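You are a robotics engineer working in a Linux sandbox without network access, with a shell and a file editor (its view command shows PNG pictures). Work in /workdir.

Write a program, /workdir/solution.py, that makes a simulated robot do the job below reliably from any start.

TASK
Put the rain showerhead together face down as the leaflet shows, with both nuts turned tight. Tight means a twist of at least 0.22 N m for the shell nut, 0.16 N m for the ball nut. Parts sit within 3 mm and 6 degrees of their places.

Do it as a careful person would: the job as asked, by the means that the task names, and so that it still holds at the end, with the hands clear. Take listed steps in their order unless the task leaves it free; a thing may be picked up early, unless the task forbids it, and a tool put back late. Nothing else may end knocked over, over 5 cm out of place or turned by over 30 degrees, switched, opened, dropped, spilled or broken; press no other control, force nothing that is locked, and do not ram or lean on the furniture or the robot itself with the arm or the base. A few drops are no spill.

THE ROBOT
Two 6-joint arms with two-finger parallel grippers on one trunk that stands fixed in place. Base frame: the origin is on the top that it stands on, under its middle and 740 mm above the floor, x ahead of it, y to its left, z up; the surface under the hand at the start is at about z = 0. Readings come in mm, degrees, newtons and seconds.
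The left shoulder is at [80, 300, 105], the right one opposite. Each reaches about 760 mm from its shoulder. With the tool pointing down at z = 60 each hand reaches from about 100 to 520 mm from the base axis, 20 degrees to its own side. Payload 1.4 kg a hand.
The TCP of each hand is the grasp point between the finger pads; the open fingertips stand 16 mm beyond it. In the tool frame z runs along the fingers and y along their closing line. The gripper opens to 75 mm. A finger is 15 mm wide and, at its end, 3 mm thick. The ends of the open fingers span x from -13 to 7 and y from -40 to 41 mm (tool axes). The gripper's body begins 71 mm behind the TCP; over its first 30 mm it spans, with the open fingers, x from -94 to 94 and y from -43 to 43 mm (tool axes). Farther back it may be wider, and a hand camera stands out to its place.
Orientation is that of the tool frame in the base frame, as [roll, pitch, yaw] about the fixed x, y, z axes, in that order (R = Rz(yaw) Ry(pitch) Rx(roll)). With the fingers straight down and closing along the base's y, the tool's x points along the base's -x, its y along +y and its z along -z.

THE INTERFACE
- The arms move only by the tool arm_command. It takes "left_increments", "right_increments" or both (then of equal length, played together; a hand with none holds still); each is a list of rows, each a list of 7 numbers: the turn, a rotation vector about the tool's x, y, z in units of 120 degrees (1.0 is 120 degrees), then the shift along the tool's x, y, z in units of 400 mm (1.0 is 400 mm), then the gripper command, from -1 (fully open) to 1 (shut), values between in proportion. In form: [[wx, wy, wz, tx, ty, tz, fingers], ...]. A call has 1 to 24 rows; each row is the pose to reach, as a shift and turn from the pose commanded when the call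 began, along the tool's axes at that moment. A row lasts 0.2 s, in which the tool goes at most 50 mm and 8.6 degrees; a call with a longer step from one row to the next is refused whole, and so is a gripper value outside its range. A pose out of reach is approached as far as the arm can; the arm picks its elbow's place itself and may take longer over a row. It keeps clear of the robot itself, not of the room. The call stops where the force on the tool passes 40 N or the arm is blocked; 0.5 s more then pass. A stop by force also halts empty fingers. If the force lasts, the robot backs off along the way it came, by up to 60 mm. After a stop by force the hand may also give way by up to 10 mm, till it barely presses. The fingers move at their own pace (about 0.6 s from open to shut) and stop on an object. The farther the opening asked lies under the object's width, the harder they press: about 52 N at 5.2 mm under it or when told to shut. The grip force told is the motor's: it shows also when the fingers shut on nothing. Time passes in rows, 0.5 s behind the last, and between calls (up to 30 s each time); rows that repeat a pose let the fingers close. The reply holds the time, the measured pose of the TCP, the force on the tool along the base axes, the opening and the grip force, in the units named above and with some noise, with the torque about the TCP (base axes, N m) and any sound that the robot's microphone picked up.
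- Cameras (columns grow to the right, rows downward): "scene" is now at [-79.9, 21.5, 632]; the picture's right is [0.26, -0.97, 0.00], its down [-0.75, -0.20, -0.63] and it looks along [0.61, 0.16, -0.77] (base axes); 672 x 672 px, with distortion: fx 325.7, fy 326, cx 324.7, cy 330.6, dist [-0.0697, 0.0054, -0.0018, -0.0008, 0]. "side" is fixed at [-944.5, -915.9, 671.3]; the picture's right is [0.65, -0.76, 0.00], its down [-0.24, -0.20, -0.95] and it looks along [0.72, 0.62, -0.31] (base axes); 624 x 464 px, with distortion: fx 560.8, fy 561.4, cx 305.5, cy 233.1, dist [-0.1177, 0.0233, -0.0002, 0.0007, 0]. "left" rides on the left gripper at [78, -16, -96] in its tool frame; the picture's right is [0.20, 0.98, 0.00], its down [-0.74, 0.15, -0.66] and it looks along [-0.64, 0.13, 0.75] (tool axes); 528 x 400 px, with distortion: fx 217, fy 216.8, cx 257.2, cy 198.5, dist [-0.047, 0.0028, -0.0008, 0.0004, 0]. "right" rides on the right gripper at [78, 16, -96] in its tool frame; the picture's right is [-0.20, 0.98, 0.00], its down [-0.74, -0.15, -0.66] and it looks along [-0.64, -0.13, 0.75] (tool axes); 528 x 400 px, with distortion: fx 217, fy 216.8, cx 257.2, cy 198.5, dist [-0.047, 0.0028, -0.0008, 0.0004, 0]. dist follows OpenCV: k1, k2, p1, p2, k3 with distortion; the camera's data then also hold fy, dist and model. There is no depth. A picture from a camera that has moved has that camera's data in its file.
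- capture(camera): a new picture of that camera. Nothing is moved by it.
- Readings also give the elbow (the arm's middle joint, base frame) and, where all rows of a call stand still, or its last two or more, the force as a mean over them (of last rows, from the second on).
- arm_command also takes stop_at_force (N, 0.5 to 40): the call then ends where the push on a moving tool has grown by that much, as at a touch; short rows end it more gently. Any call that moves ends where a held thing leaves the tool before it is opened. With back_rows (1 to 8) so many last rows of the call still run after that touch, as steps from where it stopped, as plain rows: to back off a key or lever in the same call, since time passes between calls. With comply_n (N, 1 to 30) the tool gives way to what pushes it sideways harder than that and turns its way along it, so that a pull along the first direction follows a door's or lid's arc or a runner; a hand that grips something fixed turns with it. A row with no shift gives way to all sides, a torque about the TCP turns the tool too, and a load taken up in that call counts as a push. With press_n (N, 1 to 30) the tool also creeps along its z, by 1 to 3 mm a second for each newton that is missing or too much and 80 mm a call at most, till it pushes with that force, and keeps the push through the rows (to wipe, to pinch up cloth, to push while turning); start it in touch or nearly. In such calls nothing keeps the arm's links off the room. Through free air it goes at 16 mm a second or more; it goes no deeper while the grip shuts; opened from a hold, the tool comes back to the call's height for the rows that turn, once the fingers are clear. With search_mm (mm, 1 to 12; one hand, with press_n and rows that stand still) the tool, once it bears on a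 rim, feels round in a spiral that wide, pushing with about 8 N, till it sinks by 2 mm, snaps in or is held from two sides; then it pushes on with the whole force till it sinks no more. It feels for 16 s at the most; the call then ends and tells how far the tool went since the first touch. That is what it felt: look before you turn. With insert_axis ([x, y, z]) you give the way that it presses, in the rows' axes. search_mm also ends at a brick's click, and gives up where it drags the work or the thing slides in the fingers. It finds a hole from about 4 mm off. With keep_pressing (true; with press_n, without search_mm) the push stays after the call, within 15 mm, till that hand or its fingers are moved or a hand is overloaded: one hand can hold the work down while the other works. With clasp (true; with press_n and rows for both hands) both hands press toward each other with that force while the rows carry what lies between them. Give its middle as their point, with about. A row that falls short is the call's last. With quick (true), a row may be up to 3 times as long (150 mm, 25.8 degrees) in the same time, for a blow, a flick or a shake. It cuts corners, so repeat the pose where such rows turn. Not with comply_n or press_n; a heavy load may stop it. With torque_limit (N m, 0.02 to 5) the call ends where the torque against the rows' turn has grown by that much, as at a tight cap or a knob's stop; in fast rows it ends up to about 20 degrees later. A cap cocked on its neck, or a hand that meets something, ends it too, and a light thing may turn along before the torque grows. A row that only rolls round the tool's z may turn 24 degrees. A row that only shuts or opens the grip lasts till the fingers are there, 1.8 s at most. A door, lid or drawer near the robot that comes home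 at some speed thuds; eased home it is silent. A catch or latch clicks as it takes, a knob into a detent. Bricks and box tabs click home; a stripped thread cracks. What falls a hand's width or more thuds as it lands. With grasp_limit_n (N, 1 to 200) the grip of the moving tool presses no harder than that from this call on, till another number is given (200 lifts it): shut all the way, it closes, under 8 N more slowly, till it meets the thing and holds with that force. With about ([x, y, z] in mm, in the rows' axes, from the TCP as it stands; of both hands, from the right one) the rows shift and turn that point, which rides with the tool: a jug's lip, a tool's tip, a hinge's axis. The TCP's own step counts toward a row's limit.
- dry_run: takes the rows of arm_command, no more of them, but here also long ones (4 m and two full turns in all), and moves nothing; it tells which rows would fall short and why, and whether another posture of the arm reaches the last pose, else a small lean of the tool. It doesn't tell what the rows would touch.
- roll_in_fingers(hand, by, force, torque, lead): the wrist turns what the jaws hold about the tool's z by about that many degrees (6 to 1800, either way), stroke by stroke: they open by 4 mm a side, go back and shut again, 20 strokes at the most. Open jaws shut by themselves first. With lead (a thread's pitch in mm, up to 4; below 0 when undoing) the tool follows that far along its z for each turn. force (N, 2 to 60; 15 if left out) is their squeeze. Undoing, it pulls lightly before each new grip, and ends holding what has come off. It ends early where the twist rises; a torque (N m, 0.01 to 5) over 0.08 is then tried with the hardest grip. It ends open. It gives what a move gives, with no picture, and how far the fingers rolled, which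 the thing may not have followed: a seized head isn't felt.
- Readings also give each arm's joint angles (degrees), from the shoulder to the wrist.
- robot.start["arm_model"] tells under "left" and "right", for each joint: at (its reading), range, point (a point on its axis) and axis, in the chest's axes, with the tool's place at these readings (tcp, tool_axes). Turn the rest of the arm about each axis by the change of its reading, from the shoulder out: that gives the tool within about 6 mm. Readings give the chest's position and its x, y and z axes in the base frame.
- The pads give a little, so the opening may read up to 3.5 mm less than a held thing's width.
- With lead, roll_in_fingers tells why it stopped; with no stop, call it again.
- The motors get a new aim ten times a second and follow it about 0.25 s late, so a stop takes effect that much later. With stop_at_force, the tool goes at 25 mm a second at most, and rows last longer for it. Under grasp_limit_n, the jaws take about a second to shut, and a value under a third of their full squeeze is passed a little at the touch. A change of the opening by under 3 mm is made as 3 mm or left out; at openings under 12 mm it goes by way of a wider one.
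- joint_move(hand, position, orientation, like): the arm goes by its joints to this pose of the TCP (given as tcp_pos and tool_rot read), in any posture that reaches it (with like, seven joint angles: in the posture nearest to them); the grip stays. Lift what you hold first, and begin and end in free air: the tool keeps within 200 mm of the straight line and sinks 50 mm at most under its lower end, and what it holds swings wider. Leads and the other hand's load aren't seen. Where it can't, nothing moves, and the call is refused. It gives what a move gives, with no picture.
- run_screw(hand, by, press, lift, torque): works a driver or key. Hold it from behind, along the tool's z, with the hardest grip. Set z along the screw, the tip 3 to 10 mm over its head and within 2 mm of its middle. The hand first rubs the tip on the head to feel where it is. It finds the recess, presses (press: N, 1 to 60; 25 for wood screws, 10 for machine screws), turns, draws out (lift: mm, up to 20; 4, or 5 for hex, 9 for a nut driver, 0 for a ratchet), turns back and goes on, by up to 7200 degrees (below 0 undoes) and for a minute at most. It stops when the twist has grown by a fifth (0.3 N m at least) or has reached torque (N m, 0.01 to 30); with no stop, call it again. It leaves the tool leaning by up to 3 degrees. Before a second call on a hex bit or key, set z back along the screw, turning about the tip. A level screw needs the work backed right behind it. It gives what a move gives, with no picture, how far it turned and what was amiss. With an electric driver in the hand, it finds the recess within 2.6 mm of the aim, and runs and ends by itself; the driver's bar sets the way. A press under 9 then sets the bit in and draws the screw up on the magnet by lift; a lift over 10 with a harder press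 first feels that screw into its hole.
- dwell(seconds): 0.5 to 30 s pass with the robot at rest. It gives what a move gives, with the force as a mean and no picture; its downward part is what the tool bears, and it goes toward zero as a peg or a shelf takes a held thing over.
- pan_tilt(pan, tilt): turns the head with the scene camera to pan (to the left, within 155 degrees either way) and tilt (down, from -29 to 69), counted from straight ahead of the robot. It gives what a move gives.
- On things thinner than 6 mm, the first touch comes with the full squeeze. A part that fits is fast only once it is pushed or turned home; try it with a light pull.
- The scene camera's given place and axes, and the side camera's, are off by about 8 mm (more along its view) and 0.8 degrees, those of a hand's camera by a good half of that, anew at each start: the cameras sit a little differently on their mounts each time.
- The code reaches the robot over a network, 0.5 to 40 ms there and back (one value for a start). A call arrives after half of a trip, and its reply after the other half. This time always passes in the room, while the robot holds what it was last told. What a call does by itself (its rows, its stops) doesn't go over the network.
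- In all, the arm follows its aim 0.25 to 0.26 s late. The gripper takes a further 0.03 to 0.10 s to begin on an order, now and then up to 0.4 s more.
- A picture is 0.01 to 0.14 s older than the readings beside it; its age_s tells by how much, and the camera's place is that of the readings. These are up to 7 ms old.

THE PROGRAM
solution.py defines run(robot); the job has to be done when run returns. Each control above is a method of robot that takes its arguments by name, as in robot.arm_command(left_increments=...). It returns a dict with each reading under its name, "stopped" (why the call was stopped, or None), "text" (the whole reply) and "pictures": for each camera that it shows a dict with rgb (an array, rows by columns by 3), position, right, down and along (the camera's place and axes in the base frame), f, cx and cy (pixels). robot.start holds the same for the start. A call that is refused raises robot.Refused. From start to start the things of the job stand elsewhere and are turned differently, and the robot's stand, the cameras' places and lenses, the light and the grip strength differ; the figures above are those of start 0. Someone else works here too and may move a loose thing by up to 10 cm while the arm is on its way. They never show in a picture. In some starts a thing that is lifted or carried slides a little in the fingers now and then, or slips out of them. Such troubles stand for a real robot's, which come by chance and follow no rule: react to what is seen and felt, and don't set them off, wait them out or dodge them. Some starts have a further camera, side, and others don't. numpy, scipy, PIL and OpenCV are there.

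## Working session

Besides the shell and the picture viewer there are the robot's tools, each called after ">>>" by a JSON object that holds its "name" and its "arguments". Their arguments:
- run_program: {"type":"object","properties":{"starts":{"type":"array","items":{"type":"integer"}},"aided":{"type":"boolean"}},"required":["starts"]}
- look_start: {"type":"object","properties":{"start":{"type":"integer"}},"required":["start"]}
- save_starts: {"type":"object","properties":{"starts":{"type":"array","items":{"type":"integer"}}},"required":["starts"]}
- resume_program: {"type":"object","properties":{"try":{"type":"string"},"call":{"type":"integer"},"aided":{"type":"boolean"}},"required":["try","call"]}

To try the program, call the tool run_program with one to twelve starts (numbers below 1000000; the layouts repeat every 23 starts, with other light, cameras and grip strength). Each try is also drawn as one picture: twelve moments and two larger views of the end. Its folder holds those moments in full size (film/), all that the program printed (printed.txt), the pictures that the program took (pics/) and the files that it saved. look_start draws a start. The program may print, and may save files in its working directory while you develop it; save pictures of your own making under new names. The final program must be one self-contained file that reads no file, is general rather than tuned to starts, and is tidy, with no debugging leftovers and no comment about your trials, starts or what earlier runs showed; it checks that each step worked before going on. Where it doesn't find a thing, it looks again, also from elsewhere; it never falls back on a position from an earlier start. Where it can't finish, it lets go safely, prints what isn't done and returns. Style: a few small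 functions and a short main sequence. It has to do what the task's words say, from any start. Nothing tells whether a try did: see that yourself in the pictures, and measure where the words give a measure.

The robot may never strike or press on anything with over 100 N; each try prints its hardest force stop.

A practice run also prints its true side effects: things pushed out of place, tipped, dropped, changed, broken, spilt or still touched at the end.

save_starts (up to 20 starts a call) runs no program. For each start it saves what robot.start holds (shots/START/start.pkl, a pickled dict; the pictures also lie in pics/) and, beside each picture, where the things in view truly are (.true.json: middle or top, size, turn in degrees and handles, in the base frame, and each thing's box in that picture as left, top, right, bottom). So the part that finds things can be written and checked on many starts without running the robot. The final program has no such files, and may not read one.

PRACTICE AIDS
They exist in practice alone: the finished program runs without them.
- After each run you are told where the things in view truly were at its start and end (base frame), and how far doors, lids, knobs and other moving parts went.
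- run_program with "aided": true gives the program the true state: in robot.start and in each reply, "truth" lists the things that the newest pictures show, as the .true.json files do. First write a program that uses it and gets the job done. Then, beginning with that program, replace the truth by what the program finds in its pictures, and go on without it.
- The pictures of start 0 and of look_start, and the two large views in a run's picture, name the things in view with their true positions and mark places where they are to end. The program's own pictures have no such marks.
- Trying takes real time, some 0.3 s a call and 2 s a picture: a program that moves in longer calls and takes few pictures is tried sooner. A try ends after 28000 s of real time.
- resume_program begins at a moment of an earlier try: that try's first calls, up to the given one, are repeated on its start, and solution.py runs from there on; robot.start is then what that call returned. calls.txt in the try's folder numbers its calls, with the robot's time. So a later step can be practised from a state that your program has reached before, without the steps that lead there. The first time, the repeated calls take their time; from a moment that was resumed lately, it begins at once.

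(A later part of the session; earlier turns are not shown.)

```bash
cd /workdir && cat src/f_survey.py src/g_handling.py
```

```text
from e_arm import *

# ---------------------------------------------------------- finding things

CELL = 3.0
TABLE = np.moveaxis(np.mgrid[-90:930:CELL, -870:990:CELL, 0:1][..., 0], 0, 2)
FROM_BASE = np.min([norm(TABLE - base) for base in BASES.values()], axis=0)

# The share of its marks that has to agree before a patch is taken for the part.
PROOF = {"face plate": 0.44, "jet ring": 0.56, "spreader disc": 0.64, "back shell": 0.7,
         "shell nut": 0.7, "ball seat": 0.68, "ball joint": 0.55, "ball nut": 0.65, "inlet strainer": 0.48}

# Outlooks for a hand's camera: the arm's swing and the hand's twist toward the middle, its lean and its reach.
NEAR_OUTLOOKS = [(15, 20, 0, 230), (40, -40, 5, 230), (25, 50, 20, 260), (-5, -25, 15, 270)]
FAR_OUTLOOKS = [(-30, 0, 10, 200), (-70, 0, 10, 200), (-70, 80, 0, 190), (-20, 95, 0, 190), (5, 0, 30, 340),
                (50, 50, 0, 200), (50, -95, 0, 190), (0, -95, 0, 190)]


class Head(Body):
    """The head with the scene camera."""

    def __init__(self, world, robot):
        super().__init__(world, np.eye(4), np.zeros(6))
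        self.robot, self.camera = robot, Body(world, np.eye(4), [6, 6, 10, 0.6, 0.6, 0.6], self)

    def look(self, *parts):
        data = self.robot.capture(camera="scene")["pictures"]["scene"]
        self.reset(camera_pose(data), [1, 1, 1, 0.1, 0.1, 0.1])
        self.picture = Picture(data)
        return self.world.observe(self.picture, self.camera, parts)


def calibrate_mount(arm):
    """Finds how the camera sits on the hand from the outline of the fingers, held up against the room."""
    facing = 15 * arm.inward
    arm.follow(eased(arm.q, joints_for(pointing(heading(facing) * 230 + UP * 330, facing, 65))))
    for depths in (np.arange(-18, 19, 3), [0]):
        arm.look()
        expected, H = arm.seen_from(arm.camera)
        spread = H @ arm.world.spread @ H.T
        marks = mirrored(FINGER_EDGES + np.eye(7)[1] * arm.gap / 2)
        tries = [arm.picture.slide(raised(expected, depth), marks, spread) for depth in depths]
        found = arm.picture.refine(max(tries, key=lambda each: each[1])[0], marks, expected, spread)
        if found.agreement > 0.6:
            arm.world.learn(arm, arm.camera, found.T, found.information, found.tug)


def ring_mean(image, inner, outer):
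    reach = int(outer / CELL) + 1
    distance = np.hypot(*np.mgrid[-reach:reach + 1, -reach:reach + 1]) * CELL
    kernel = ramp(distance, outer + 1.5, outer - 1.5) * ramp(distance, inner - 2, inner + 1)
    return cv2.filter2D(np.float32(image), -1, kernel / kernel.sum())


def clearance(world, places, but=None):
    """How far places on the table are from the nearest thing."""
    things = FIXTURES + [(*part.position()[:2], part.shape.radius, 0) for part in world.parts
                         if part.known and part.parent is None and part is not but]
    return np.min([norm(places - [x, y, 0]) - radius for x, y, radius, _ in things], axis=0)


def patches(eye, shape):
    """The likeliest places for a part, with a score: patches of its size and colour with bare table round them."""
    picture, height = eye.picture, min(0.7 * shape.height, 20) if shape.radius < 30 else 7
    points = apply(inverse(eye.camera.pose()), TABLE.reshape(-1, 3) + UP * height)
    shown = (picture.shows(points) & (norm(points) < (3 + shape.radius / 75) * picture.focal[0])).reshape(FROM_BASE.shape)
    pixels = picture.project(points).reshape(*shown.shape, 2)
    _, saturation, value = cv2.split(cv2.cvtColor(sample(picture.soft, pixels), cv2.COLOR_RGB2HSV))
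    level = np.median(np.r_[value[shown & (FROM_BASE < 500) & (TABLE[..., 0] > 100)], 60])
    grey, bright = ramp(saturation, 0.3, 0.15) * shown, ramp(value / level, 1.4, 1.9)
    bare = grey * (1 - bright)
    if shape.colour == "black":
        like = ramp(value * ring_mean(bare, 30, 50) / (ring_mean(value * bare, 30, 50) + 0.01), 0.97, 0.8) * bare
    elif shape.colour:
        like = picture.likeness(shape.colour, pixels) * shown
    else:
        like = np.maximum(bright, ramp(sample(picture.slope, pixels) / level, 0.04, 0.1)) * cv2.erode(grey, np.ones((3, 3)))
        like *= cv2.dilate(bright * grey, np.ones((int(shape.radius / 2) | 1,) * 2))
    rim = shape.radius + 4 + height * 0.8
    inside = ring_mean(like, shape.profile[:, 0].min() * (height < 10), 24 if shape.slab else shape.radius)
    around = ring_mean(bare * (1 - like), rim, rim + 12) / np.maximum(ring_mean(shown, rim, rim + 12), 0.7)
    score = np.minimum(inside, 0.5 + inside / 3) * ramp(around, 0.3, 1) * (FROM_BASE < 870)
    peaks = (score == ndimage.maximum_filter(score, int(shape.radius / CELL) + 9)) & (score > 0.25)
    peaks[peaks] = clearance(eye.world, TABLE[peaks]) > shape.radius / 3
    peaks[peaks] = eye.world.in_sight(picture, eye.camera, TABLE[peaks] + UP * height)
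    best = np.argsort(-score[peaks])[:8 if shape.slab else 4]
    return zip(score[peaks][best], TABLE[peaks][best])


def try_at(eye, part, place):
    """Fits a part that is not found yet to the picture, as standing near a place."""
    period, loose = part.shape.period, 2 + part.shape.radius / 12
    part.reset(inverse(eye.camera.pose()) @ upright(place), [loose, loose, 1, 1, 1, period], eye.camera)
    part.loosen_along(np.r_[inverse(part.T)[:3, 3] * 0.015, 0, 0, 0])
    part.known = True
    yaws = np.arange(0, period or 1, 12) - period / 2
    found = part.world.match(eye.picture, eye.camera, part, np.outer(yaws, np.eye(6)[5]))
    part.forget()
    return found


def discover(eye):
    """Looks in the eye's newest picture for the parts that are not found yet."""
    world, finds = eye.world, []
    for name, part in {part.name: part for part in world.missing()}.items():
        for score, place in patches(eye, part.shape):
            found = try_at(eye, part, place)
            if found and found.colour > 0.5 and len(found.marks) > 0.45 * len(part.shape.marks):
                doubts = sum(name == other and norm(place - where) < 25 for other, where in world.doubts)
                finds.append((found.agreement - PROOF.get(name, 0.55) + min(score - 0.65, 0) / 2 - 0.1 * doubts, name, found))
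    for merit, name, found in sorted(finds, key=lambda each: -each[0]):
        part = next((part for part in world.missing() if part.name == name), None)
        T = eye.camera.pose() @ found.T
        if merit > 0 and part and clearance(world, T[:3, 3]) > part.shape.radius / 3:
            part.reset(upright(T[:3, 3] * [1, 1, 0], bearing(T[:3, 0])), [50, 50, 0.1, 0.05, 0.05, 20 * bool(part.shape.period)])
            part.known = True
            world.learn(part, eye.camera, found.T, found.information, found.tug)


def scan(eye):
    """Takes a picture, gets its bearings from the parts that it knows, and looks for the others."""
    def order(part):
        return part.shape.colour not in HUES, part.name == "nozzle pad", norm(part.position() - eye.camera.position())

    eye.look(*sorted((part for part in eye.world.parts if part.known and part.parent is None and
                      (order(part)[2] < 520 or isinstance(eye, Head) and not order(part)[0])), key=order))
    discover(eye)


def scan_from_head(world, pans=(5, 45, -35)):
    for pan in pans:
        if world.missing():
            world.arms[0].call("pan_tilt", pan=pan, tilt=52)
            scan(world.head)


def scan_from_hand(arm, swing, twist, lean, reach):
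    arm.fingers = -1.0
    arm.travel(pointing(arm.base + heading(swing * arm.inward) * reach + UP * 150, (swing + twist) * arm.inward, lean))
    scan(arm)


def search(world):
    """Looks from more and more places till every part is found."""
    for arm in world.arms:
        rest(arm)
    scan_from_head(world)
    for arm in world.arms:
        for outlook in FAR_OUTLOOKS + NEAR_OUTLOOKS:
            if world.missing():
                scan_from_hand(arm, *outlook)
                scan_from_head(world, [-35 * arm.inward])
        rest(arm)


def survey(world):
    """Finds the parts, and by them how far the arms' readings are out."""
    starts = [arm.position() for arm in world.arms]
    for arm in world.arms:
        arm.set_aim(arm.q - [0, 4, 0, 0, 0, 0])
        calibrate_mount(arm)
        rest(arm)
    scan_from_head(world)
    for arm in world.arms:
        for outlook in NEAR_OUTLOOKS:
            scan_from_hand(arm, *outlook)
        rest(arm)
    search(world)
    corners = [part.position() for part in world.parts if part.known] + starts + list(BASES.values())
    world.table = ConvexHull(np.array(corners)[:, :2]).equations
from f_survey import *

# ---------------------------------------------------------------- handling

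WORK_SPOT = np.array([230.0, 0.0, 0.0])    # both hands reach it from straight above
LOOSE = 1e3

# How a part is held: its width there, the height of the fingertips, the force,
# how much wider the fingers open for it, and how far beside its axis they close.
Grip = namedtuple("Grip", "width height force play beside", defaults=(20, 0))
GRIPS = {
    "face plate": Grip(26, 56, 45), "jet ring": Grip(48, 3, 6), "nozzle pad": Grip(12.5, 10.5, 6),
    "spreader disc": Grip(39.7, 5.5, 30), "stem seal": Grip(7, 2.8, 10, 10, 15.4), "back shell": Grip(42, 25, 40),
    "shell nut": Grip(42, 3.5, 50), "flow limiter": Grip(18, 6, 15), "ball seat": Grip(25.8, 2, 10),
    "ball joint": Grip(20.6, 23, 25), "ball nut": Grip(35, 12, 50), "inlet strainer": Grip(19, 9.5, 15),
}
SOFTNESS = {"jet ring": 0.003, "nozzle pad": 0.009}    # share of the width for each newton
Grasp = namedtuple("Grasp", "cost facing lean arm")


def other_arm(arm):
    return next(each for each in arm.world.arms if each is not arm)


def awkwardness(arm, T, gap=None, ignore=()):
    """How near the pose is to the joints' ends or to other things; over 100 it won't do."""
    q = arm.joints_to(T)
    spare = min(spare_travel(q), (q[2] - 12) / 6)
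    if spare < 1:
        return 1000 - spare
    room = arm.room(q, gap, [*ignore, *arm.world.arms])
    return 3 * max(8 - spare, 0) + 3 * max(10 - room, 0) + 100 * (room < 0) + abs(q[5]) / 10 + abs(q[4]) / 5


def grasp_pose(part, facing, lean):
    """The tool pose that holds an upright part, and the point of the tool that lies on its axis."""
    grip = GRIPS[part.name]
    pinch = TIP + [lean / 12, grip.beside, 0]
    height = grip.height + (5.7 - pinch[0]) * np.sin(np.radians(lean))
    return pointing(apply(part.pose(), UP * height), facing, lean) @ pose(-pinch), pinch


def choose_grasp(part, leans, later):
    """The grasp that suits best, both here and, as later(arm, held) rates it, where the part goes."""
    gap, best = GRIPS[part.name].width + GRIPS[part.name].play, Grasp(200, 0, 0, None)
    for arm in part.world.arms:
        way = part.position() - arm.base
        for lean in leans:
            for twist in sorted(range(-105, 106, 15), key=abs):
                T = grasp_pose(part, bearing(way) + twist, lean)[0]
                cost = abs(lean - leans[0]) / 2 + norm(way) / 40 + 30 * (norm(way) > 330 + 4 * lean)
                if cost < best.cost:
                    cost += awkwardness(arm, T, gap, part.world.assembly() if part.parent else [part])
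                if cost < best.cost:
                    cost += later(arm, inverse(T) @ part.pose())
                if cost < best.cost:
                    best = Grasp(cost, bearing(way) + twist, lean, arm)
    return best


def landmarks(part):
    """The things near a part by which a camera gets its bearings."""
    if part.parent or part is part.world.plate:
        return [each for each in part.world.assembly() if each is not part]
    others = [each for each in part.world.parts if each.known and each.parent is None and each is not part]
    return sorted(others, key=lambda each: norm(each.position() - part.position()))[:4]


def sight(arm, part):
    """Finds the part in the hand's newest picture, about where it is thought to be."""
    for slack in (3, 9):
        part.loosen([slack, slack, slack / 5, slack / 9, slack / 9, 12 * bool(part.shape.period)])
        if arm.world.observe(arm.picture, arm.camera, [part]):
            return
    arm.world.doubts.append((part.name, part.position()))
    part.forget()
    raise Trouble(f"the {part.name} is not where it was")


def close_on(arm, part, facing, lean):
    T, pinch = grasp_pose(part, facing, lean)
    arm.poise(T, pinch, 6, 0.8)
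    for _ in range(3):
        if arm.dip(raised(T, -0.5), pinch) < 1.8:
            break
    arm.shut(GRIPS[part.name].force)
    if not grips(arm, part):
        raise Trouble(f"the fingers did not close on the {part.name}")


def grips(arm, part):
    return max(GRIPS[part.name].width - 8, 2) < arm.gap < GRIPS[part.name].width + 1.5


def take_hold(part, grasp):
    _, facing, lean, arm = grasp
    grip = GRIPS[part.name]
    rest(other_arm(arm))
    arm.fingers = -1.0
    T = grasp_pose(part, facing, lean)[0]
    arm.travel(arm.pose_at(arm.lifted(arm.joints_to(T), part.position()[2] + part.shape.height + 45)))
    arm.look(*landmarks(part) * int(arm.q[2] > 55))
    sight(arm, part)
    arm.fingers = 1 - (grip.width + grip.play) / 37.5
    arm.poise(*grasp_pose(part, facing, lean), 6, 5)
    arm.look()
    sight(arm, part)
    close_on(arm, part, facing, lean)
    part.attach(arm)
    arm.load = part
    part.loosen([1, 1, 0.5, 2, 2, 2])
    part.squash = SOFTNESS.get(part.name, 0) * arm.squeeze
    is_centred(arm, part)
    return arm


def pick(part, grasp):
    arm = take_hold(part, grasp)
    arm.follow(eased(arm.q, arm.lifted(arm.q, arm.T[2, 3] + 35)))
    arm.look()
    check_load(arm)
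    return arm


def is_centred(arm, part):
    """Takes in that the fingers have brought the part midway between them."""
    grip, across = GRIPS[part.name], part.T[1, :3]
    contact = UP * (grip.height + 3)
    slope = np.r_[across, np.radians(np.cross(contact, across))] / 0.4
    arm.world.learn(part, arm, part.T, np.outer(slope, slope), -slope * (apply(part.T, contact)[1] - grip.beside) / 0.4)


def check_load(arm):
    """Finds in the hand's newest picture how the part sits in the fingers, in which it may have slid."""
    part, world = arm.load, arm.world
    if not grips(arm, part):
        raise Trouble(f"the {part.name} is not in the hand")
    motions = carried(inverse(part.T) @ pose(0.7 * TIP)).T
    for slack, swings in ((0.7, [0]), (2, [0]), (5, range(-30, 31, 10))):
        for motion in (motions[0], motions[2], 3 * motions[4]):
            part.loosen_along(motion * slack)
        if world.observe(arm.picture, arm.camera, [part], np.outer(swings, motions[4])):
            return True
    return False


def let_go(arm, parent=None):
    part, arm.load = arm.load, None
    part.attach(parent)
    part.squash = 0.0
    part.loosen([1, 1, 1.5, 2, 2, 2])
    arm.open(GRIPS[part.name].width + 0.7 * GRIPS[part.name].play)


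def holding(arm, T):
    """The tool pose that has the held part at T, and the point of the tool under the part's middle."""
    return T @ inverse(arm.load.T), arm.load.T[:3, 3]


def best_yaw(arm, part, held, place):
    """The cost and the yaw at which a part, held like this, is best set down at a place."""
    return min((awkwardness(arm, upright(place, yaw) @ inverse(held), GRIPS[part.name].width + 15, [part]), yaw)
               for yaw in range(0, 360, 20))


def set_down(arm, place):
    part = arm.load
    T = upright(place, best_yaw(arm, part, part.T, place)[1])
    arm.travel(holding(arm, raised(T, 25))[0])
    arm.look()
    check_load(arm)
    arm.poise(*holding(arm, T), 6, 5)
    arm.dip(*holding(arm, T), beyond=2)
    let_go(arm)
    flat = upright(part.position() * [1, 1, 0], bearing(part.T[:3, 0]))
    part.assume(None, flat, [LOOSE, LOOSE, 0.1, 0.05, 0.05, LOOSE])
    arm.rise(part.shape.height + 45)
    arm.look()
    sight(arm, part)


def free_spot(arm, part):
    """The cost and the place of a spot on the table that is free, handy and out of the way."""
    world, radius = arm.world, part.shape.radius
    places = np.array([arm.base + heading(swing) * reach for reach in range(200, 400, 15) for swing in range(-100, 101, 3)])
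    room = clearance(world, places, part) - radius
    if part is not world.plate:
        room = np.minimum(room, norm(places - WORK_SPOT) - 95 - radius)
    outside = (places[:, :2] @ world.table[:, :2].T + world.table[:, 2]).max(1) + radius - 30
    costs = (np.maximum(55 - room, 0) + 1000 * (room < 12) + 2 * np.maximum(outside, 0)
             + np.abs(norm(places - arm.base) - 280) / 8 + norm(places - part.position()) / 60)
    return costs.min(), places[costs.argmin()]


def move(part, spots):
    """Moves a part on the table; spots gives each arm's cost and place for it."""
    def later(arm, held):
        return spots[arm][0] + best_yaw(arm, part, held, spots[arm][1])[0]

    grasp = choose_grasp(part, (15, 25, 0, 35, 42, 47, 55), later)
    if not grasp.arm:
        raise Trouble(f"the {part.name} is out of reach")
    set_down(pick(part, grasp), spots[grasp.arm][1])


def put_aside(part):
    move(part, {arm: free_spot(arm, part) for arm in part.world.arms})
```

```bash
cd /workdir && cat src/h_assembly.py
```

```text
from g_handling import *

# ---------------------------------------------------------------- assembly

# The height of a part's underside where it meets its place, where it is let go and where it is home,
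# the part that it is centred on there, how far from the axis that is, and a nut's torque.
Step = namedtuple("Step", "name mouth release seat host beside torque", defaults=("face plate", 0, 0))
STEPS = [
    Step("jet ring", 76, 6.5, 3),
    *[Step("nozzle pad", 9, 3, 3, beside=48)] * 6,
    Step("spreader disc", 75, 11.5, 11.5),
    Step("stem seal", 76, 74, 26),
    Step("back shell", 55.5, 13.5, 13.5),
    Step("shell nut", 76, 54.5, 48.5, torque=0.22),
    Step("flow limiter", 76, 68, 68),
    Step("ball seat", 80, 76, 76, "flow limiter"),
    Step("ball joint", 86, 82, 82, "ball seat"),
    Step("ball nut", 121, 72, 67, "ball joint", torque=0.16),
    Step("inlet strainer", 121, 113, 113, "ball joint"),
]


def place_at(world, step, turned, height):
    """The pose of a step's part with its underside at that height."""
    T = world.plate.pose() @ upright(UP * height, turned) @ pose([step.beside, 0, 0])
    host = next(part for part in world.parts if part.name == step.host)
    if host is not world.plate and height > step.mouth - 30:
        T[:2, 3] = apply(host.pose(), UP * host.shape.height)[:2]
    return T


def free_turns(world, step):
    if step.beside:
        taken = [bearing(part.T[:3, 3]) for part in world.done if part.name == step.name]
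        return [turned for turned in range(0, 360, 60) if all(abs(wrap(turned - other)) > 30 for other in taken)]
    return range(0, 360, SHAPES[step.name].period or 20)


def best_turn(arm, part, held, step):
    """The cost and the turn on the plate at which a part, held like this, is best brought to its place."""
    world, balls = arm.world, gripper_balls(25)

    def cost(turned, height):
        T = place_at(world, step, turned, height) @ inverse(held)
        centres = apply(inverse(world.plate.pose()) @ T, balls[:, :3])
        to_stem = (np.maximum(norm(centres[:, :2]) - 13, centres[:, 2] - 76) - balls[:, 3]).min() if step.beside else 99
        return awkwardness(arm, T, 30, [part, *world.assembly()]) + 15 * max(5 - to_stem, 0)

    return min((max(cost(turned, step.mouth + 15), cost(turned, step.seat)), turned) for turned in free_turns(world, step))


def fetch(part, step):
    """Takes the part in a grasp that suits its place, by way of a handier spot if need be; gives the arm."""
    for limit in (75, 100, 130):
        grasp = choose_grasp(part, (15, 25, 0, 35), lambda arm, held: best_turn(arm, part, held, step)[0])
        if grasp.cost < limit:
            return pick(part, grasp)
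        put_aside(part)
    raise Trouble(f"there is no way to hold the {part.name}")


def watch(helper, height):
    """Points the idle hand's camera at the work from the other side."""
    helper.fingers = -1.0
    for beside, facing in ((160, 45), (190, 45), (220, 45), (250, 50)):
        T = pointing(WORK_SPOT + [70, -beside * helper.inward, 100 + 0.4 * height], facing * helper.inward, 38)
        if helper.room(helper.joints_to(T), 75) > 25:
            return helper.travel(T)


def jostled(world, distance):
    world.plate.loosen([distance, distance, 0, 0, 0, distance])


def look_at_work(arm, distance=0.3):
    """Looks with both hands at the work, which may have shifted about that far, and at what is held to it."""
    world, held = arm.world, [arm.load] * bool(arm.load)
    jostled(world, distance)
    seen = arm.look(world.plate, *world.done)
    if held:
        check_load(arm)
    if not set(seen + other_arm(arm).look(world.plate, *world.done, *held)) - set(held):
        if distance > 5:
            raise Trouble("the work is not where it was")
        look_at_work(arm, 8)


def insert(arm, step, turned):
    """Brings the held part to the mouth of its place and a little way in."""
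    world, part = arm.world, arm.load
    depth = min(step.mouth - step.release, 7)
    for attempt in range(8):
        arm.poise(*holding(arm, place_at(world, step, turned, step.mouth)), 4, 3)
        look_at_work(arm)
        aside = pose(heading(144 * attempt) * 0.8 * (attempt > 1))
        T, point = holding(arm, aside @ place_at(world, step, turned, step.mouth))
        arm.poise(T, point, 4, 0.25)
        if -arm.dip(T, point, beyond=depth + 2) < 0.6 * depth:
            arm.press(T, point, 6)
        part.loosen([0.3, 0.3, 0.5, 1.5, 1.5, 1])
        look_at_work(arm, 0.7)
        if step.mouth - part.seen_from(world.plate)[0][2, 3] > 0.5 * depth:
            return
    raise Trouble(f"the {part.name} would not go in")


def slide_home(arm, step, turned):
    """Takes the held part down to where it is let go."""
    def at(height):
        return holding(arm, place_at(arm.world, step, turned, height))

    if arm.height_over(*at(step.release)) > 18:
        arm.straight(at(step.release + 11)[0], 8, free=False)
        look_at_work(arm, 1.5)
    for force in (7, 11, 15):
        if arm.height_over(*at(step.release)) > 1:
            arm.straight(at(step.release)[0], 5, free=False)
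        if arm.press(*at(step.release), force) < 1.5:
            return
        arm.load.loosen([0.3, 0.3, 0.5, 1, 1, 1])
        look_at_work(arm, 1.5)


def nearest_place(step, T, height):
    """Counted from the plate: the step's place that is nearest to T, at that height."""
    turned = bearing(T[:3, 0])
    return upright(UP * height, turned - wrap(turned, 60)) @ pose([step.beside, 0, 0])


def misfit(part, step):
    """How far the part is beside its place, how far over its seat and how far askew."""
    T = part.seen_from(part.world.plate)[0]
    place = nearest_place(step, T, step.seat)
    tilt = np.degrees(np.arccos(min(T[2, 2], 1)))
    return norm((T - place)[:2, 3]), (T - place)[2, 3], norm(difference(place, T)[3:]) if part.shape.period else tilt


def has_entered(part, step):
    beside, above, _ = misfit(part, step)
    return part.known and beside < 3 and above < step.mouth - step.seat - (step.name != "stem seal")


def is_home(part, step):
    beside, above, askew = misfit(part, step)
    return part.known and beside < 2.5 and abs(above) < 2.2 and askew < 5


def find_in_place(part, step):
    """Looks in the hands' newest pictures for the part: where it was let go, at its place and on the way there."""
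    world, free = part.world, 15 * (part.shape.period == 60)

    def merit(T):
        part.reset(T, [0.6, 0.6, 0.8, 1.5, 1.5, 1.5 + free], world.plate)
        finds = [world.match(arm.picture, arm.camera, part) for arm in world.arms]
        finds = [found for found in finds if found]
        return sum(found.good * found.agreement * len(found.marks) for found in finds) / (10 + sum(len(found.marks) for found in finds))

    heights = np.arange(step.seat, step.mouth + 2, 3)
    turns = free_turns(world, step) if step.beside else [0]
    places = [nearest_place(step, upright(0, turned), height) for height in heights for turned in turns]
    places += [part.T] * (part.known and part.parent is world.plate)
    part.known = True
    if merit(max(places, key=merit)) < 0.35:
        part.forget()
        raise Trouble(f"the {part.name} is not at its place")
    for arm in world.arms:
        world.observe(arm.picture, arm.camera, [part])


def inspect(arm, part, step):
    """Backs off from a part on the plate and sees where it has come to rest."""
    arm.rise(part.position()[2] + part.shape.height + 35)
    look_at_work(arm, 1.5)
    find_in_place(part, step)


def put_on(part, step):
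    world = part.world
    arm = fetch(part, step)
    turned = best_turn(arm, part, part.T, step)[1]
    arm.travel(holding(arm, place_at(world, step, turned, max(step.mouth + 15, 30 if step.beside else 90)))[0])
    watch(other_arm(arm), step.mouth)
    world.plate.loosen([0, 0, 0, 0, 0, 12 * (len(world.done) < 2)])
    look_at_work(arm, 1)
    insert(arm, step, turned)
    if step.mouth - step.release > 2:
        slide_home(arm, step, turned)
    let_go(arm, world.plate)
    inspect(arm, part, step)


def ease_home(part, step):
    """Takes hold again of a part that has stuck on its way, and brings it down."""
    grasp = choose_grasp(part, (15, 25, 0), lambda arm, held: 0)
    if not grasp.arm:
        raise Trouble(f"the {part.name} is out of reach")
    arm = take_hold(part, grasp)
    watch(other_arm(arm), step.mouth)
    look_at_work(arm, 1.5)
    slide_home(arm, step, bearing(nearest_place(step, part.seen_from(part.world.plate)[0], 0)[:3, 0]))
    let_go(arm, part.world.plate)
    inspect(arm, part, step)


def over_stem(arm, twist, height):
    """The tool pose that points straight down the stem, with the fingertips at that height."""
    centre = arm.world.plate.position() * [1, 1, 0]
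    return pointing(centre + UP * height, bearing(centre - arm.base) + twist) @ pose(-TIP)


def come_over_stem(world, gap, twist, height):
    """Brings the nearer hand over the stem, with the fingers that far apart, and gives it."""
    arm = min(world.arms, key=lambda arm: norm((arm.position() - world.plate.position())[:2]))
    rest(other_arm(arm))
    arm.rise(height + 15)
    arm.fingers = 1 - gap / 37.5
    arm.travel(over_stem(arm, twist, height))
    return arm


def push_seal(seal, step):
    """Pushes the tight seal down the stem with a fingertip on either side."""
    arm = come_over_stem(seal.world, 29, 0, 95)
    watch(other_arm(arm), step.mouth)
    for force in (22, 30):
        look_at_work(arm, 1)
        arm.poise(over_stem(arm, 0, seal.T[2, 3] + 8), TIP, 5, 0.5)
        T = over_stem(arm, 0, step.seat + 8)
        arm.straight(T, 5, free=False)
        left = arm.press(T, TIP, force)
        seal.reset(pose(UP * (step.seat + max(left, 0))), [0.3, 0.3, 2, 3, 3, 0], seal.parent)
        if left < 1:
            break
    arm.open(50)
    inspect(arm, seal, step)


def turning(arm, twist, height):
    """The joint angles on the way round the stem to that twist."""
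    start = wrap(bearing(-arm.pose()[:3, 0]) - bearing(arm.world.plate.position() - arm.base))
    return [arm.joints_to(over_stem(arm, each, height)) for each in np.linspace(start, twist, int(abs(twist - start) / 10) + 2)]


def wring(arm, twist, height):
    """Turns the hand round the stem while it presses down; gives the torque that it meets."""
    path = turning(arm, twist, height)
    aims = [arm.led(q, sides) + arm.pressing(q, TIP, 12) for q, sides in zip(path[1:], np.sign(np.diff(path, axis=0)))]
    arm.play(aims + aims[-1:], quick=True)
    return (path[-1] - arm.q)[5] * STIFFNESS[5]


def screw(nut, step):
    """Turns the nut home and tight, stroke by stroke. Pressed on the table, the work holds against it."""
    world, grip, torques = nut.world, GRIPS[nut.name], [0]
    arm = come_over_stem(world, grip.width + grip.play, 0, step.mouth + 10)
    for _ in range(12):
        arm.follow(turning(arm, 100, max(nut.T[2, 3] + grip.height + 7, apply(arm.pose(), TIP)[2])))
        jostled(world, 2.5)
        if not arm.look(nut, *world.done):
            raise Trouble(f"the {nut.name} is out of sight")
        close_on(arm, nut, bearing(world.plate.position() - arm.base) + 100, 0)
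        for twist in (35, -30, -100):
            if min(torques[-2:]) < step.torque + 0.12:
                torques.append(wring(arm, twist, nut.T[2, 3] + grip.height))
        arm.relax()
        arm.open(grip.width + grip.play)
        nut.reset(pose(UP * max(nut.T[2, 3] - 0.7, step.seat)), [0.2, 0.2, 0.7, 0.5, 0.5, 0], world.plate)
        if min(torques[-2:]) > step.torque + 0.12:
            arm.rise(step.mouth + 30)
            arm.follow(turning(arm, 0, step.mouth + 15))
            watch(other_arm(arm), step.mouth)
            return inspect(arm, nut, step)
    raise Trouble(f"the {nut.name} does not get tight")


def next_part(world, step):
    return min((part for part in world.parts if part.name == step.name and part not in world.done),
               key=lambda part: (not part.known, norm(part.position() - WORK_SPOT)))


def fit(part, step):
    world = part.world
    if not part.known:
        raise Trouble(f"the {part.name} is nowhere to be seen")
    if not has_entered(part, step):
        put_on(part, step)
    if has_entered(part, step):
        if misfit(part, step)[1] > step.release - step.seat + 2.2:
            ease_home(part, step)
        if part.name == "stem seal":
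            push_seal(part, step)
        elif step.torque:
            screw(part, step)
    if not is_home(part, step):
        raise Trouble(f"the {part.name} does not sit right")
    seat = upright(UP * step.seat, bearing(part.T[:3, 0])) @ pose([step.beside, 0, 0])
    part.assume(world.plate, seat, [0.4, 0.4 + step.beside, 0.3, 0.5, 0.5, LOOSE])
    world.done.append(part)
    if part.name == "back shell":
        world.plate.shape = face_plate(covered=True)


def set_up(world):
    """Clears the work spot and brings the face plate there."""
    plate = world.plate
    if not plate.known:
        raise Trouble("the face plate is nowhere to be seen")
    if norm(plate.position() - WORK_SPOT) > 35:
        for part in world.parts[1:]:
            if not part.parent and norm(part.position() - WORK_SPOT) < 95 + part.shape.radius:
                if not part.known:
                    raise Trouble(f"the {part.name} may still be in the way")
                put_aside(part)
        move(plate, {arm: (0, WORK_SPOT) for arm in world.arms})


def empty_hands(world, step):
    for arm in sorted(world.arms, key=lambda arm: bool(arm.load)):
        if arm.load and not grips(arm, arm.load):
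            arm.load.forget()
            arm.load = None
        if arm.load and arm.load is not world.plate and has_entered(arm.load, step):
            let_go(arm, world.plate)
        if not arm.load:
            arm.open(arm.gap + 12)
        arm.rise(160 if norm((arm.position() - WORK_SPOT)[:2]) < 80 else 70)
        if arm.load:
            set_down(arm, free_spot(arm, arm.load)[1])
        rest(arm)


def recover(world, step):
    """Empties both hands and finds whatever has gone astray."""
    empty_hands(world, step)
    scan_from_head(world)
    lost = [part for part in world.missing() if part.name == step.name]
    if lost and world.plate.known and norm(world.plate.position() - WORK_SPOT) < 35:
        for arm in world.arms:
            watch(arm, step.mouth)
        with suppress(Trouble):
            look_at_work(arm, 2)
            find_in_place(lost[0], step)
    search(world)


def carry_out(world, step):
    for attempt in range(7):
        try:
            if attempt:
                recover(world, step)
            set_up(world)
            fit(next_part(world, step), step)
            return True
        except (Trouble, world.head.robot.Refused) as trouble:
            print(f"{step.name}: {trouble}")
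    return False


def run(robot):
    world = World()
    world.head = Head(world, robot)
    for hand in BASES:
        Arm(world, robot, hand)
    survey(world)
    for index, step in enumerate(STEPS):
        if not carry_out(world, step):
            print("Not fitted:", ", ".join(step.name for step in STEPS[index:]))
            break
    empty_hands(world, step)
```

```bash
cd /workdir && cat solution.py dev/h.py dev/full.py dev/sm.py dev/T dev/ed.py dev/plan.py dev/selfc.py dev/see.py
```

```text
import sys; sys.path.insert(0,'/workdir/dev')
from full import run
"dev harness: tracing, truth comparison, checkpoints"
import os; os.environ['OMP_NUM_THREADS']=os.environ['OPENBLAS_NUM_THREADS']='1'
import sys,pickle,time,glob,traceback,types,numpy as np,cv2
sys.path[:0]=['/workdir/dev']
from rec import Rec
cv2.setNumThreads(1)
np.set_printoptions(precision=1,suppress=True,linewidth=200)
def source():
    import re
    return '\n'.join(re.sub(r'^from [a-z]_\w+ import \*\n','',open(f).read(),flags=re.M) for f in sorted(glob.glob('/workdir/src/?_*.py')))
def module(text=None):
    S=types.ModuleType('S'); sys.modules['S']=S; text=text or source(); f=os.path.abspath('S.py') if 'runs' in os.getcwd() else '/tmp/S.py'
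    open(f,'w').write(text); exec(compile(text,f,'exec'),S.__dict__); return S
G=types.SimpleNamespace(depth=0,r=None,f=None,clock=0,truth={})
def say(*a):
    print(f'{G.r.n:4d}{G.clock:5.0f} '+' '*G.depth+' '.join(map(short,a)),file=G.f,flush=True)
def short(a):
    if isinstance(a,np.ndarray): return str(a[:3,3] if a.shape==(4,4) else a if a.size<10 else '..')
    if isinstance(a,float): return f'{a:.2f}'
    if hasattr(a,'mouth'): return a.name.replace(' ','_')
    if isinstance(a,(tuple,list)): return '('+','.join(map(short,a[:5]))+')'
    if hasattr(a,'hand'): return a.hand[0].upper()
    if hasattr(a,'name') and isinstance(a.name,str): return a.name.replace(' ','_')
    return str(a) if isinstance(a,(str,int,bool,type(None),np.bool_,np.integer)) else '.'
def trace(owner,name,before=False,extra=None):
    fn=getattr(owner,name,None)
    if fn is None: return
    def w(*a,**k):
        if before: say('>'+name,*a,*k.values())
        G.depth+=1; n=G.r.n
        try: r=fn(*a,**k)
        except Exception as e:
            G.depth-=1
            if not getattr(e,'told',0): say('!'+name,repr(e)); e.told=1
            raise
        G.depth-=1
        if not before or r is not None or extra: say(name,*([] if before else [*a,*k.values()]),'=',r,f'[{G.r.n-n}]',*(extra(*a,**k) if extra else []))
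        return r
    setattr(owner,name,w)
def true(part):
    T=[t for t in G.r.truth or [] if t['name']==part.name]
    if not T: return None
    c=part.pose()[:3]@np.r_[part.shape.middle,1]; return min(T,key=lambda t:np.linalg.norm(c-t['centre']))
def cmp(part):
    t=true(part); c=part.pose()[:3]@np.r_[part.shape.middle,1]; tilt=np.degrees(np.arccos(min(1,part.pose()[2,2])))
    return f"{part.name}: est {c} tilt {tilt:.1f}"+(f" true {np.array(t['centre']).astype(int)} y{t['yaw']:.0f} t{t['tilt']}" if t else '')
def rel(part):
    t,p=true(part),true(part.world.plate)
    if not(t and p): return 'no truth'
    return f"TRUE r {np.linalg.norm(np.subtract(t['centre'],p['centre'])[:2]):.1f} z {t['foot_top_z']} y{t['yaw']:.0f} t{t['tilt']} plate {p['centre'][:2]} y{p['yaw']:.0f}"
def hook(S,robot):
    r=G.r=Rec(robot); G.f=open('trace.txt','w'); G.S=S
    call=S.Arm.call
    def c(s,control,**k):
        G.reply=rep=call(s,control,**k); G.clock=rep['clock']
        for l in rep['text'].split('\n'):
            if not l.startswith(('left_','right_','clock','chest','head','left joints','right joints')): say('TEXT',l)
        return rep
    S.Arm.call=c
    follow=S.Arm.follow
    def fo(s,path,free=True,**k):
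        q0,a0=s.q,s.aim; res=follow(s,path,free,**k)
        r.note('move',dict(hand=s.hand,q0=q0,a0=a0,path=np.array(path),aim=s.aim,q=s.q,free=free,load=s.load and s.load.name)); return res
    S.Arm.follow=fo
    match=S.World.match; G.ms=[]
    def m(s,pic,cam,part,*a,**k):
        f=match(s,pic,cam,part,*a,**k)
        if f: G.ms.append((part,f))
        return f
    S.World.match=m
    observe=S.World.observe
    def o(s,pic,cam,parts,*a,**k):
        G.ms=[]; seen=observe(s,pic,cam,parts,*a,**k)
        if parts: say('look',cam.parent if hasattr(cam.parent,'hand') else 'S',*[f"{'' if p in seen else '#'}{p.name.split()[0][:2]}{p.name.split()[1][:4]}:{f.agreement:.2f}/{f.surprise:.0f}"+(f'/c{f.colour:.1f}' if f.colour<.8 else '') for p,f in G.ms])
        r.note('seen',[(p.name,p in seen,f.T,f.marks.astype(np.float32),f.agreement) for p,f in G.ms]); return seen
    S.World.observe=o
    trace(S.Arm,'poise',extra=lambda s,T,p,*a,**k:[s.wrist_correction(T,p)[1]])
    trace(S.Arm,'dip',extra=lambda s,T,p,*a,**k:[s.wrist_correction(T,p)[1],np.array(G.reply[s.hand+'_wrist_force']),cmp(s.load) if s.load else ''])
    trace(S.Arm,'press',extra=lambda s,T,p,*a,**k:[s.wrist_correction(T,p)[1],cmp(s.load) if s.load else ''])
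    trace(S.Arm,'shut',extra=lambda s,f:[s.gap,G.reply[s.hand+'_gripper_force']])
    trace(S.Arm,'travel',extra=lambda s,T:[s.position()-T[:3,3]])
    for n in 'take_hold ease_home set_down insert slide_home push_seal fit screw move survey search drag recover inspect'.split(): trace(S,n,True)
    for n in 'choose_grasp'.split(): trace(S,n)
    trace(S,'find_in_place',extra=lambda p,s:[S.misfit(p,s),rel(p)])
    trace(S,'wring',extra=lambda a,t,h:['Mz',G.reply[a.hand+'_moment'][2],'tip',S.apply(a.pose(),S.TIP),a.gap,rel(a.world.assembly()[-1])])
    disc=S.discover
    def d(eye,*a,**k):
        m=eye.world.missing(); disc(eye,*a,**k); r.note('cam',eye.camera.pose())
        for p in m:
            if p.known: say('FOUND',cmp(p))
    S.discover=d
    return r
def checkpoint(world,tag=''):
    class P(pickle.Pickler):
        def persistent_id(s,o): return 'robot' if o is G.r else 'none' if isinstance(o,G.S.Picture) else ('shape',[k for k,v in G.S.SHAPES.items() if v is o][0]) if isinstance(o,G.S.Shape) and any(v is o for v in G.S.SHAPES.values()) else None
    P(open(f'ck_{G.r.n}.pkl','wb')).dump(world); say('CHECKPOINT',G.r.n,tag)
def restore(f):
    class U(pickle.Unpickler):
        def persistent_load(s,i): return G.r if i=='robot' else None if i=='none' else sys.modules['S'].SHAPES[i[1]]
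    if G.r: G.r.n=int(f.split('_')[-1][:-4])
    return U(open(f,'rb')).load()
def aided_world(S,r):
    w=S.World(); arms=[S.Arm(w,r,h) for h in S.BASES]; T=list(r.truth)
    def more():
        for t in r.truth:
            if not any(u['name']==t['name'] and (t['name']!='nozzle pad' or S.norm(np.subtract(u['centre'],t['centre']))<40) for u in T): T.append(t)
    for a in arms: a.set_aim(a.q-[0,4,0,0,0,0]); S.calibrate_mount(a); more()
    for a in arms: S.rest(a); a.look(); more()
    for t in T:
        p=S.Part(w,t['name']); p.known=True; w.parts.append(p); p.reset(S.upright(np.array(t['centre'])*[1,1,0],t['yaw']),[1,1,.1,.05,.05,2])
        if t['name']=='face plate': w.plate=p
    for a in arms:
        for az,tw,lean,rad in ((40,-40,5,230),(25,50,20,260),(-15,20,0,230),(10,-50,20,280)):
            a.travel(S.pointing(a.base+S.heading(az*a.inward)*rad+S.UP*140,(az+tw)*a.inward,lean))
            a.look(*sorted([p for p in w.parts if S.norm(p.position()-a.camera.position())<480],key=lambda p:(p.shape.colour in(None,'black'),S.norm(p.position()-a.camera.position()))))
        S.rest(a); say(a,a.errors[0],a.parent.T[:3,3]-a.base)
    return w
def refresh(part):
    t=[t for t in G.r.truth if t['name']==part.name]
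    if t and np.linalg.norm(np.subtract(t[0]['centre'][:2],part.position()[:2]))>15: part.reset(G.S.upright(np.array(t[0]['centre'])*[1,1,0],t[0]['yaw']),[1,1,.1,.05,.05,2]); say('refreshed',part)
"whole job with tracing; dev/ck.txt names a checkpoint to go on from"
from h import *
S=module()
def run(robot):
    r=hook(S,robot); ck=open('/workdir/dev/ck.txt').read().strip(); co=S.carry_out; t0=time.time()
    def c(w,step):
        G.w=w; checkpoint(w,step.name); return co(w,step)
    S.carry_out=c
    try:
        if ck:
            ck,*n=ck.split(); w=restore('/workdir/runs/'+ck)
            for step in S.STEPS[len(w.done):][:int(n[0]) if n else 99]:
                if not c(w,step): break
        else: S.run(r)
        r.pan_tilt(pan=0,tilt=60); r.capture(camera='scene')
    except Exception: say(traceback.format_exc())
    for p in G.w.parts[1:]: say('END',p,p in G.w.done,rel(p))
    say('TIME real',time.time()-t0,'cpu',time.process_time())
"summary of traced runs"
import sys,re,glob
for d in sorted(sum([glob.glob(f'/workdir/runs/{a}' if '_' in a else f'/workdir/runs/{a}_start*') for a in sys.argv[1:]],[])):
    L=open(d+'/trace.txt').read().split('\n'); E=[l for l in L if ' END ' in l]
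    print('==',d[14:],'done',sum('True' in l for l in E),*[l for l in L if 'TIME' in l])
    step=''; tries=[]
    for l in L:
        if '>insert' in l: tries.append([l.split()[4].split('_')[1][:4],0]); on=1
        elif tries and on and re.search(r'slide_home|inspect|!',l): on=0
        elif tries and on and ' dip ' in l: tries[-1][1]+=1
        if re.search(r' !|TEXT|Error|>ease',l): print('  ',' '.join(l.split())[:190])
    print('   tries',' '.join(f'{a}{b}' for a,b in tries))
#!/bin/bash
# T RUN a b [width]
awk -v a=$2 -v b=$3 '$1>=a && $1<=b' /workdir/runs/$(echo $1 | sed 's/_/_start/')/trace.txt | grep -v "END\|${X:-poise}" | sed 's/ = None//; s/  */ /g; s/\[ /[/g' | cut -c1-${4:-200}; echo
def sub(f,a,b):
    f='/workdir/'+f; s=open(f).read(); assert s.count(a)==1,(f,a,s.count(a)); open(f,'w').write(s.replace(a,b))
def between(f,a,b,new):
    "replaces from the start of a up to the start of b (or the end)"
    f='/workdir/'+f; s=open(f).read(); i=s.index(a); j=s.index(b,i+1) if b else len(s); open(f,'w').write(s[:i]+new+s[j:])
"offline: what the planner does on every layout"
import sys; sys.path.insert(0,'/workdir/dev')
from h import *
from lays import layout
S=module(); globals().update({k:v for k,v in vars(S).items() if k[0]!='_'})
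for s in map(int,sys.argv[1:]):
    r=types.SimpleNamespace(start=pickle.load(open(f'/workdir/shots/{s}/start.pkl','rb'))); w=World(); [Arm(w,r,h) for h in BASES]; out=[]; t0=time.time()
    for t in layout(s):
        p=[p for p in w.missing() if p.name==t['name']][0]; p.known=True; p.reset(upright(np.array(t['centre'])*[1,1,0],t['yaw']),[1]*6)
    w.table=ConvexHull(np.array([p.position() for p in w.parts if p.known]+[a.position() for a in w.arms]+list(BASES.values()))[:,:2]).equations
    def pk(part,g):
        g.arm.load=part; part.T=inverse(grasp_pose(part,g.facing,g.lean)[0])@part.pose(); part.parent=g.arm; out.append(f'{part.name.split()[1]}{g.arm.hand[0].upper()}{g.lean}'+(f':{g.cost:.0f}' if g.cost>60 else '')); return g.arm
    def sd(arm,place,*a):
        p=arm.load; p.reset(upright(place,S.best_yaw(arm,p,p.T,place)[1]),[1]*6); arm.load=None; out[-1]='('+out[-1]+')'
    S.pick=pk; S.set_down=sd
    try: S.set_up(w)
    except Trouble as e: out.append('!'+str(e))
    out.append('|')
    for step in STEPS:
        p=min((p for p in w.parts if p.name==step.name and p not in w.done),key=lambda p:norm(p.position()-WORK_SPOT)); turned=0
        try:
            if p.known: a=S.fetch(p,step); turned=S.best_turn(a,p,p.T,step)[1]; a.load=None
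        except Trouble as e: out.append('!'+str(e))
        p.reset(upright(UP*step.seat,turned)@pose([step.beside,0,0]),[1]*6,w.plate); w.done.append(p)
    print(s,f'{time.time()-t0:.0f}s',' '.join(out),flush=True)
import sys; sys.path.insert(0,'/workdir/dev')
from h import *
import re
from scipy.optimize import least_squares
S=module(); globals().update({k:v for k,v in vars(S).items() if k[0]!='_'})
o=pickle.load(open('/workdir/dev/probe.pkl','rb')); B={'base':[],'pole':[],'arm':[]}; OK=[]; k=0
while k<len(o):
    h,qs,oa,oq,t=o[k]; k+=1
    if 'meet' not in t:
        if 'every' in t: OK+=[(q,oa) for q in qs[-6:]]
        continue
    h,qs,oa,oq,t=o[k]; k+=1
    m=re.search(r'row (\d+)',t); q=qs[int(m[1])-1] if m else qs[-1]; t=t if m else o[k-2][4]
    p=forward(q)[:3,3]; B['arm' if 'other arm' in t else 'base' if norm(p[:2])<norm((p+BASES[h])[:2]) else 'pole'].append((q,oa))
print({k:len(v) for k,v in B.items()})
FR=lambda q:pose(BASES['right'])@forward(q); FL=lambda q:pose(BASES['left'])@forward(q)
if __name__=='__main__':
  rng=np.random.default_rng(0)
  for name in B:
    TR=np.array([FR(q) for q,_ in B[name]]); TL=np.array([FL(q) for _,q in B[name]])
    for n in (1,2,3):
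        def res(x):
            s=x[:4*n].reshape(n,4); c=np.einsum('tij,nj->tni',TR[:,:3,:3],s[:,:3])+TR[:,None,:3,3]
            if name=='arm':
                d=np.einsum('tij,nj->tni',TL[:,:3,:3],s[:,:3]*[1,-1,1])+TL[:,None,:3,3]
                return (norm(c[:,:,None]-d[:,None])-s[:,3,None]-s[:,3]).min((1,2))
            return (norm(c[...,:2]-(BASES['right'][:2] if name=='base' else 0)-x[-2:]*0)-s[:,3]).min(1)
        best=min((least_squares(res,np.r_[(np.array([-20,0,-80,70])+rng.normal(size=(n,4))*[40,5,50,10]).ravel(),0,0],loss='soft_l1',f_scale=2,max_nfev=60) for _ in range(12)),key=lambda r:r.cost)
        print(name,n,best.x[:4*n].reshape(n,4).round().tolist(),np.percentile(best.fun,[2,16,84,98]))
"usage: see.py RUN n[:name] ... -> m1.png ; overlays of the fits in the pictures of these calls"
import sys; sys.path.insert(0,'/workdir/dev')
from h import *
from rec import load,pics
from plot import grid
S=module()
def crop(pic,fits,focus,size=400,pad=1.3,flip=True,dots=True):
    if focus:
        px=np.vstack([pic.marks(f[2],f[3])[0] for f in focus]); c=(px.min(0)+px.max(0))/2; z=size/(np.ptp(px,axis=0).max()*pad+10)
    else: c=pic.size/2; z=size/pic.size.max()
    s=-z if flip else z
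    M=np.array([[s,0,size/2-s*c[0]],[0,s,size/2-s*c[1]]])
    im=cv2.warpAffine((255*np.clip(pic.rgb[...,::-1]/255,0,1)**.7).astype(np.uint8),M,(size,size),flags=cv2.INTER_CUBIC)
    for f in fits if dots else []:
        for u in pic.marks(f[2],f[3])[0]@M[:,:2].T+M[:,2]: cv2.circle(im,tuple(np.int32(u*16)),14,(0,255,0) if f[1] else (0,0,255),-1,cv2.LINE_AA,4)
    return im
if __name__=='__main__':
    run=sys.argv[1]; run=run if '/' in run else sorted(glob.glob(f'/workdir/runs/*{run}' if '_' in run else f'/workdir/runs/*_start{run}'))[-1]
    opt=dict(a.split('=') for a in sys.argv[2:] if '=' in a); A=[(a+':').split(':')[:2] for a in sys.argv[2:] if '=' not in a]; N={int(a) for a,_ in A}
    P={p['n']:p for p in pics(run,lambda n,t,c:n in N)}; F={}
    for e in load(run):
        if e['name']=='seen': F.setdefault(e['n'],[]).extend(e['data'])
    ims=[]
    for n,name in A:
        p=P[int(n)]; fits=F.get(int(n),[]); pic=S.Picture(p['pic'])
        im=crop(pic,fits,[f for f in fits if name!='all' and name in f[0]],int(opt.get('size',400)),float(opt.get('pad',1.3)),p['cam']!='scene',int(opt.get('dots',1)))
        cv2.putText(im,f"{n} {p['cam']}",(3,15),0,.5,(0,255,255)); ims.append(im)
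    cv2.imwrite('/workdir/m1.png',grid(ims,min(len(ims),int(opt.get('n',4)))))
```

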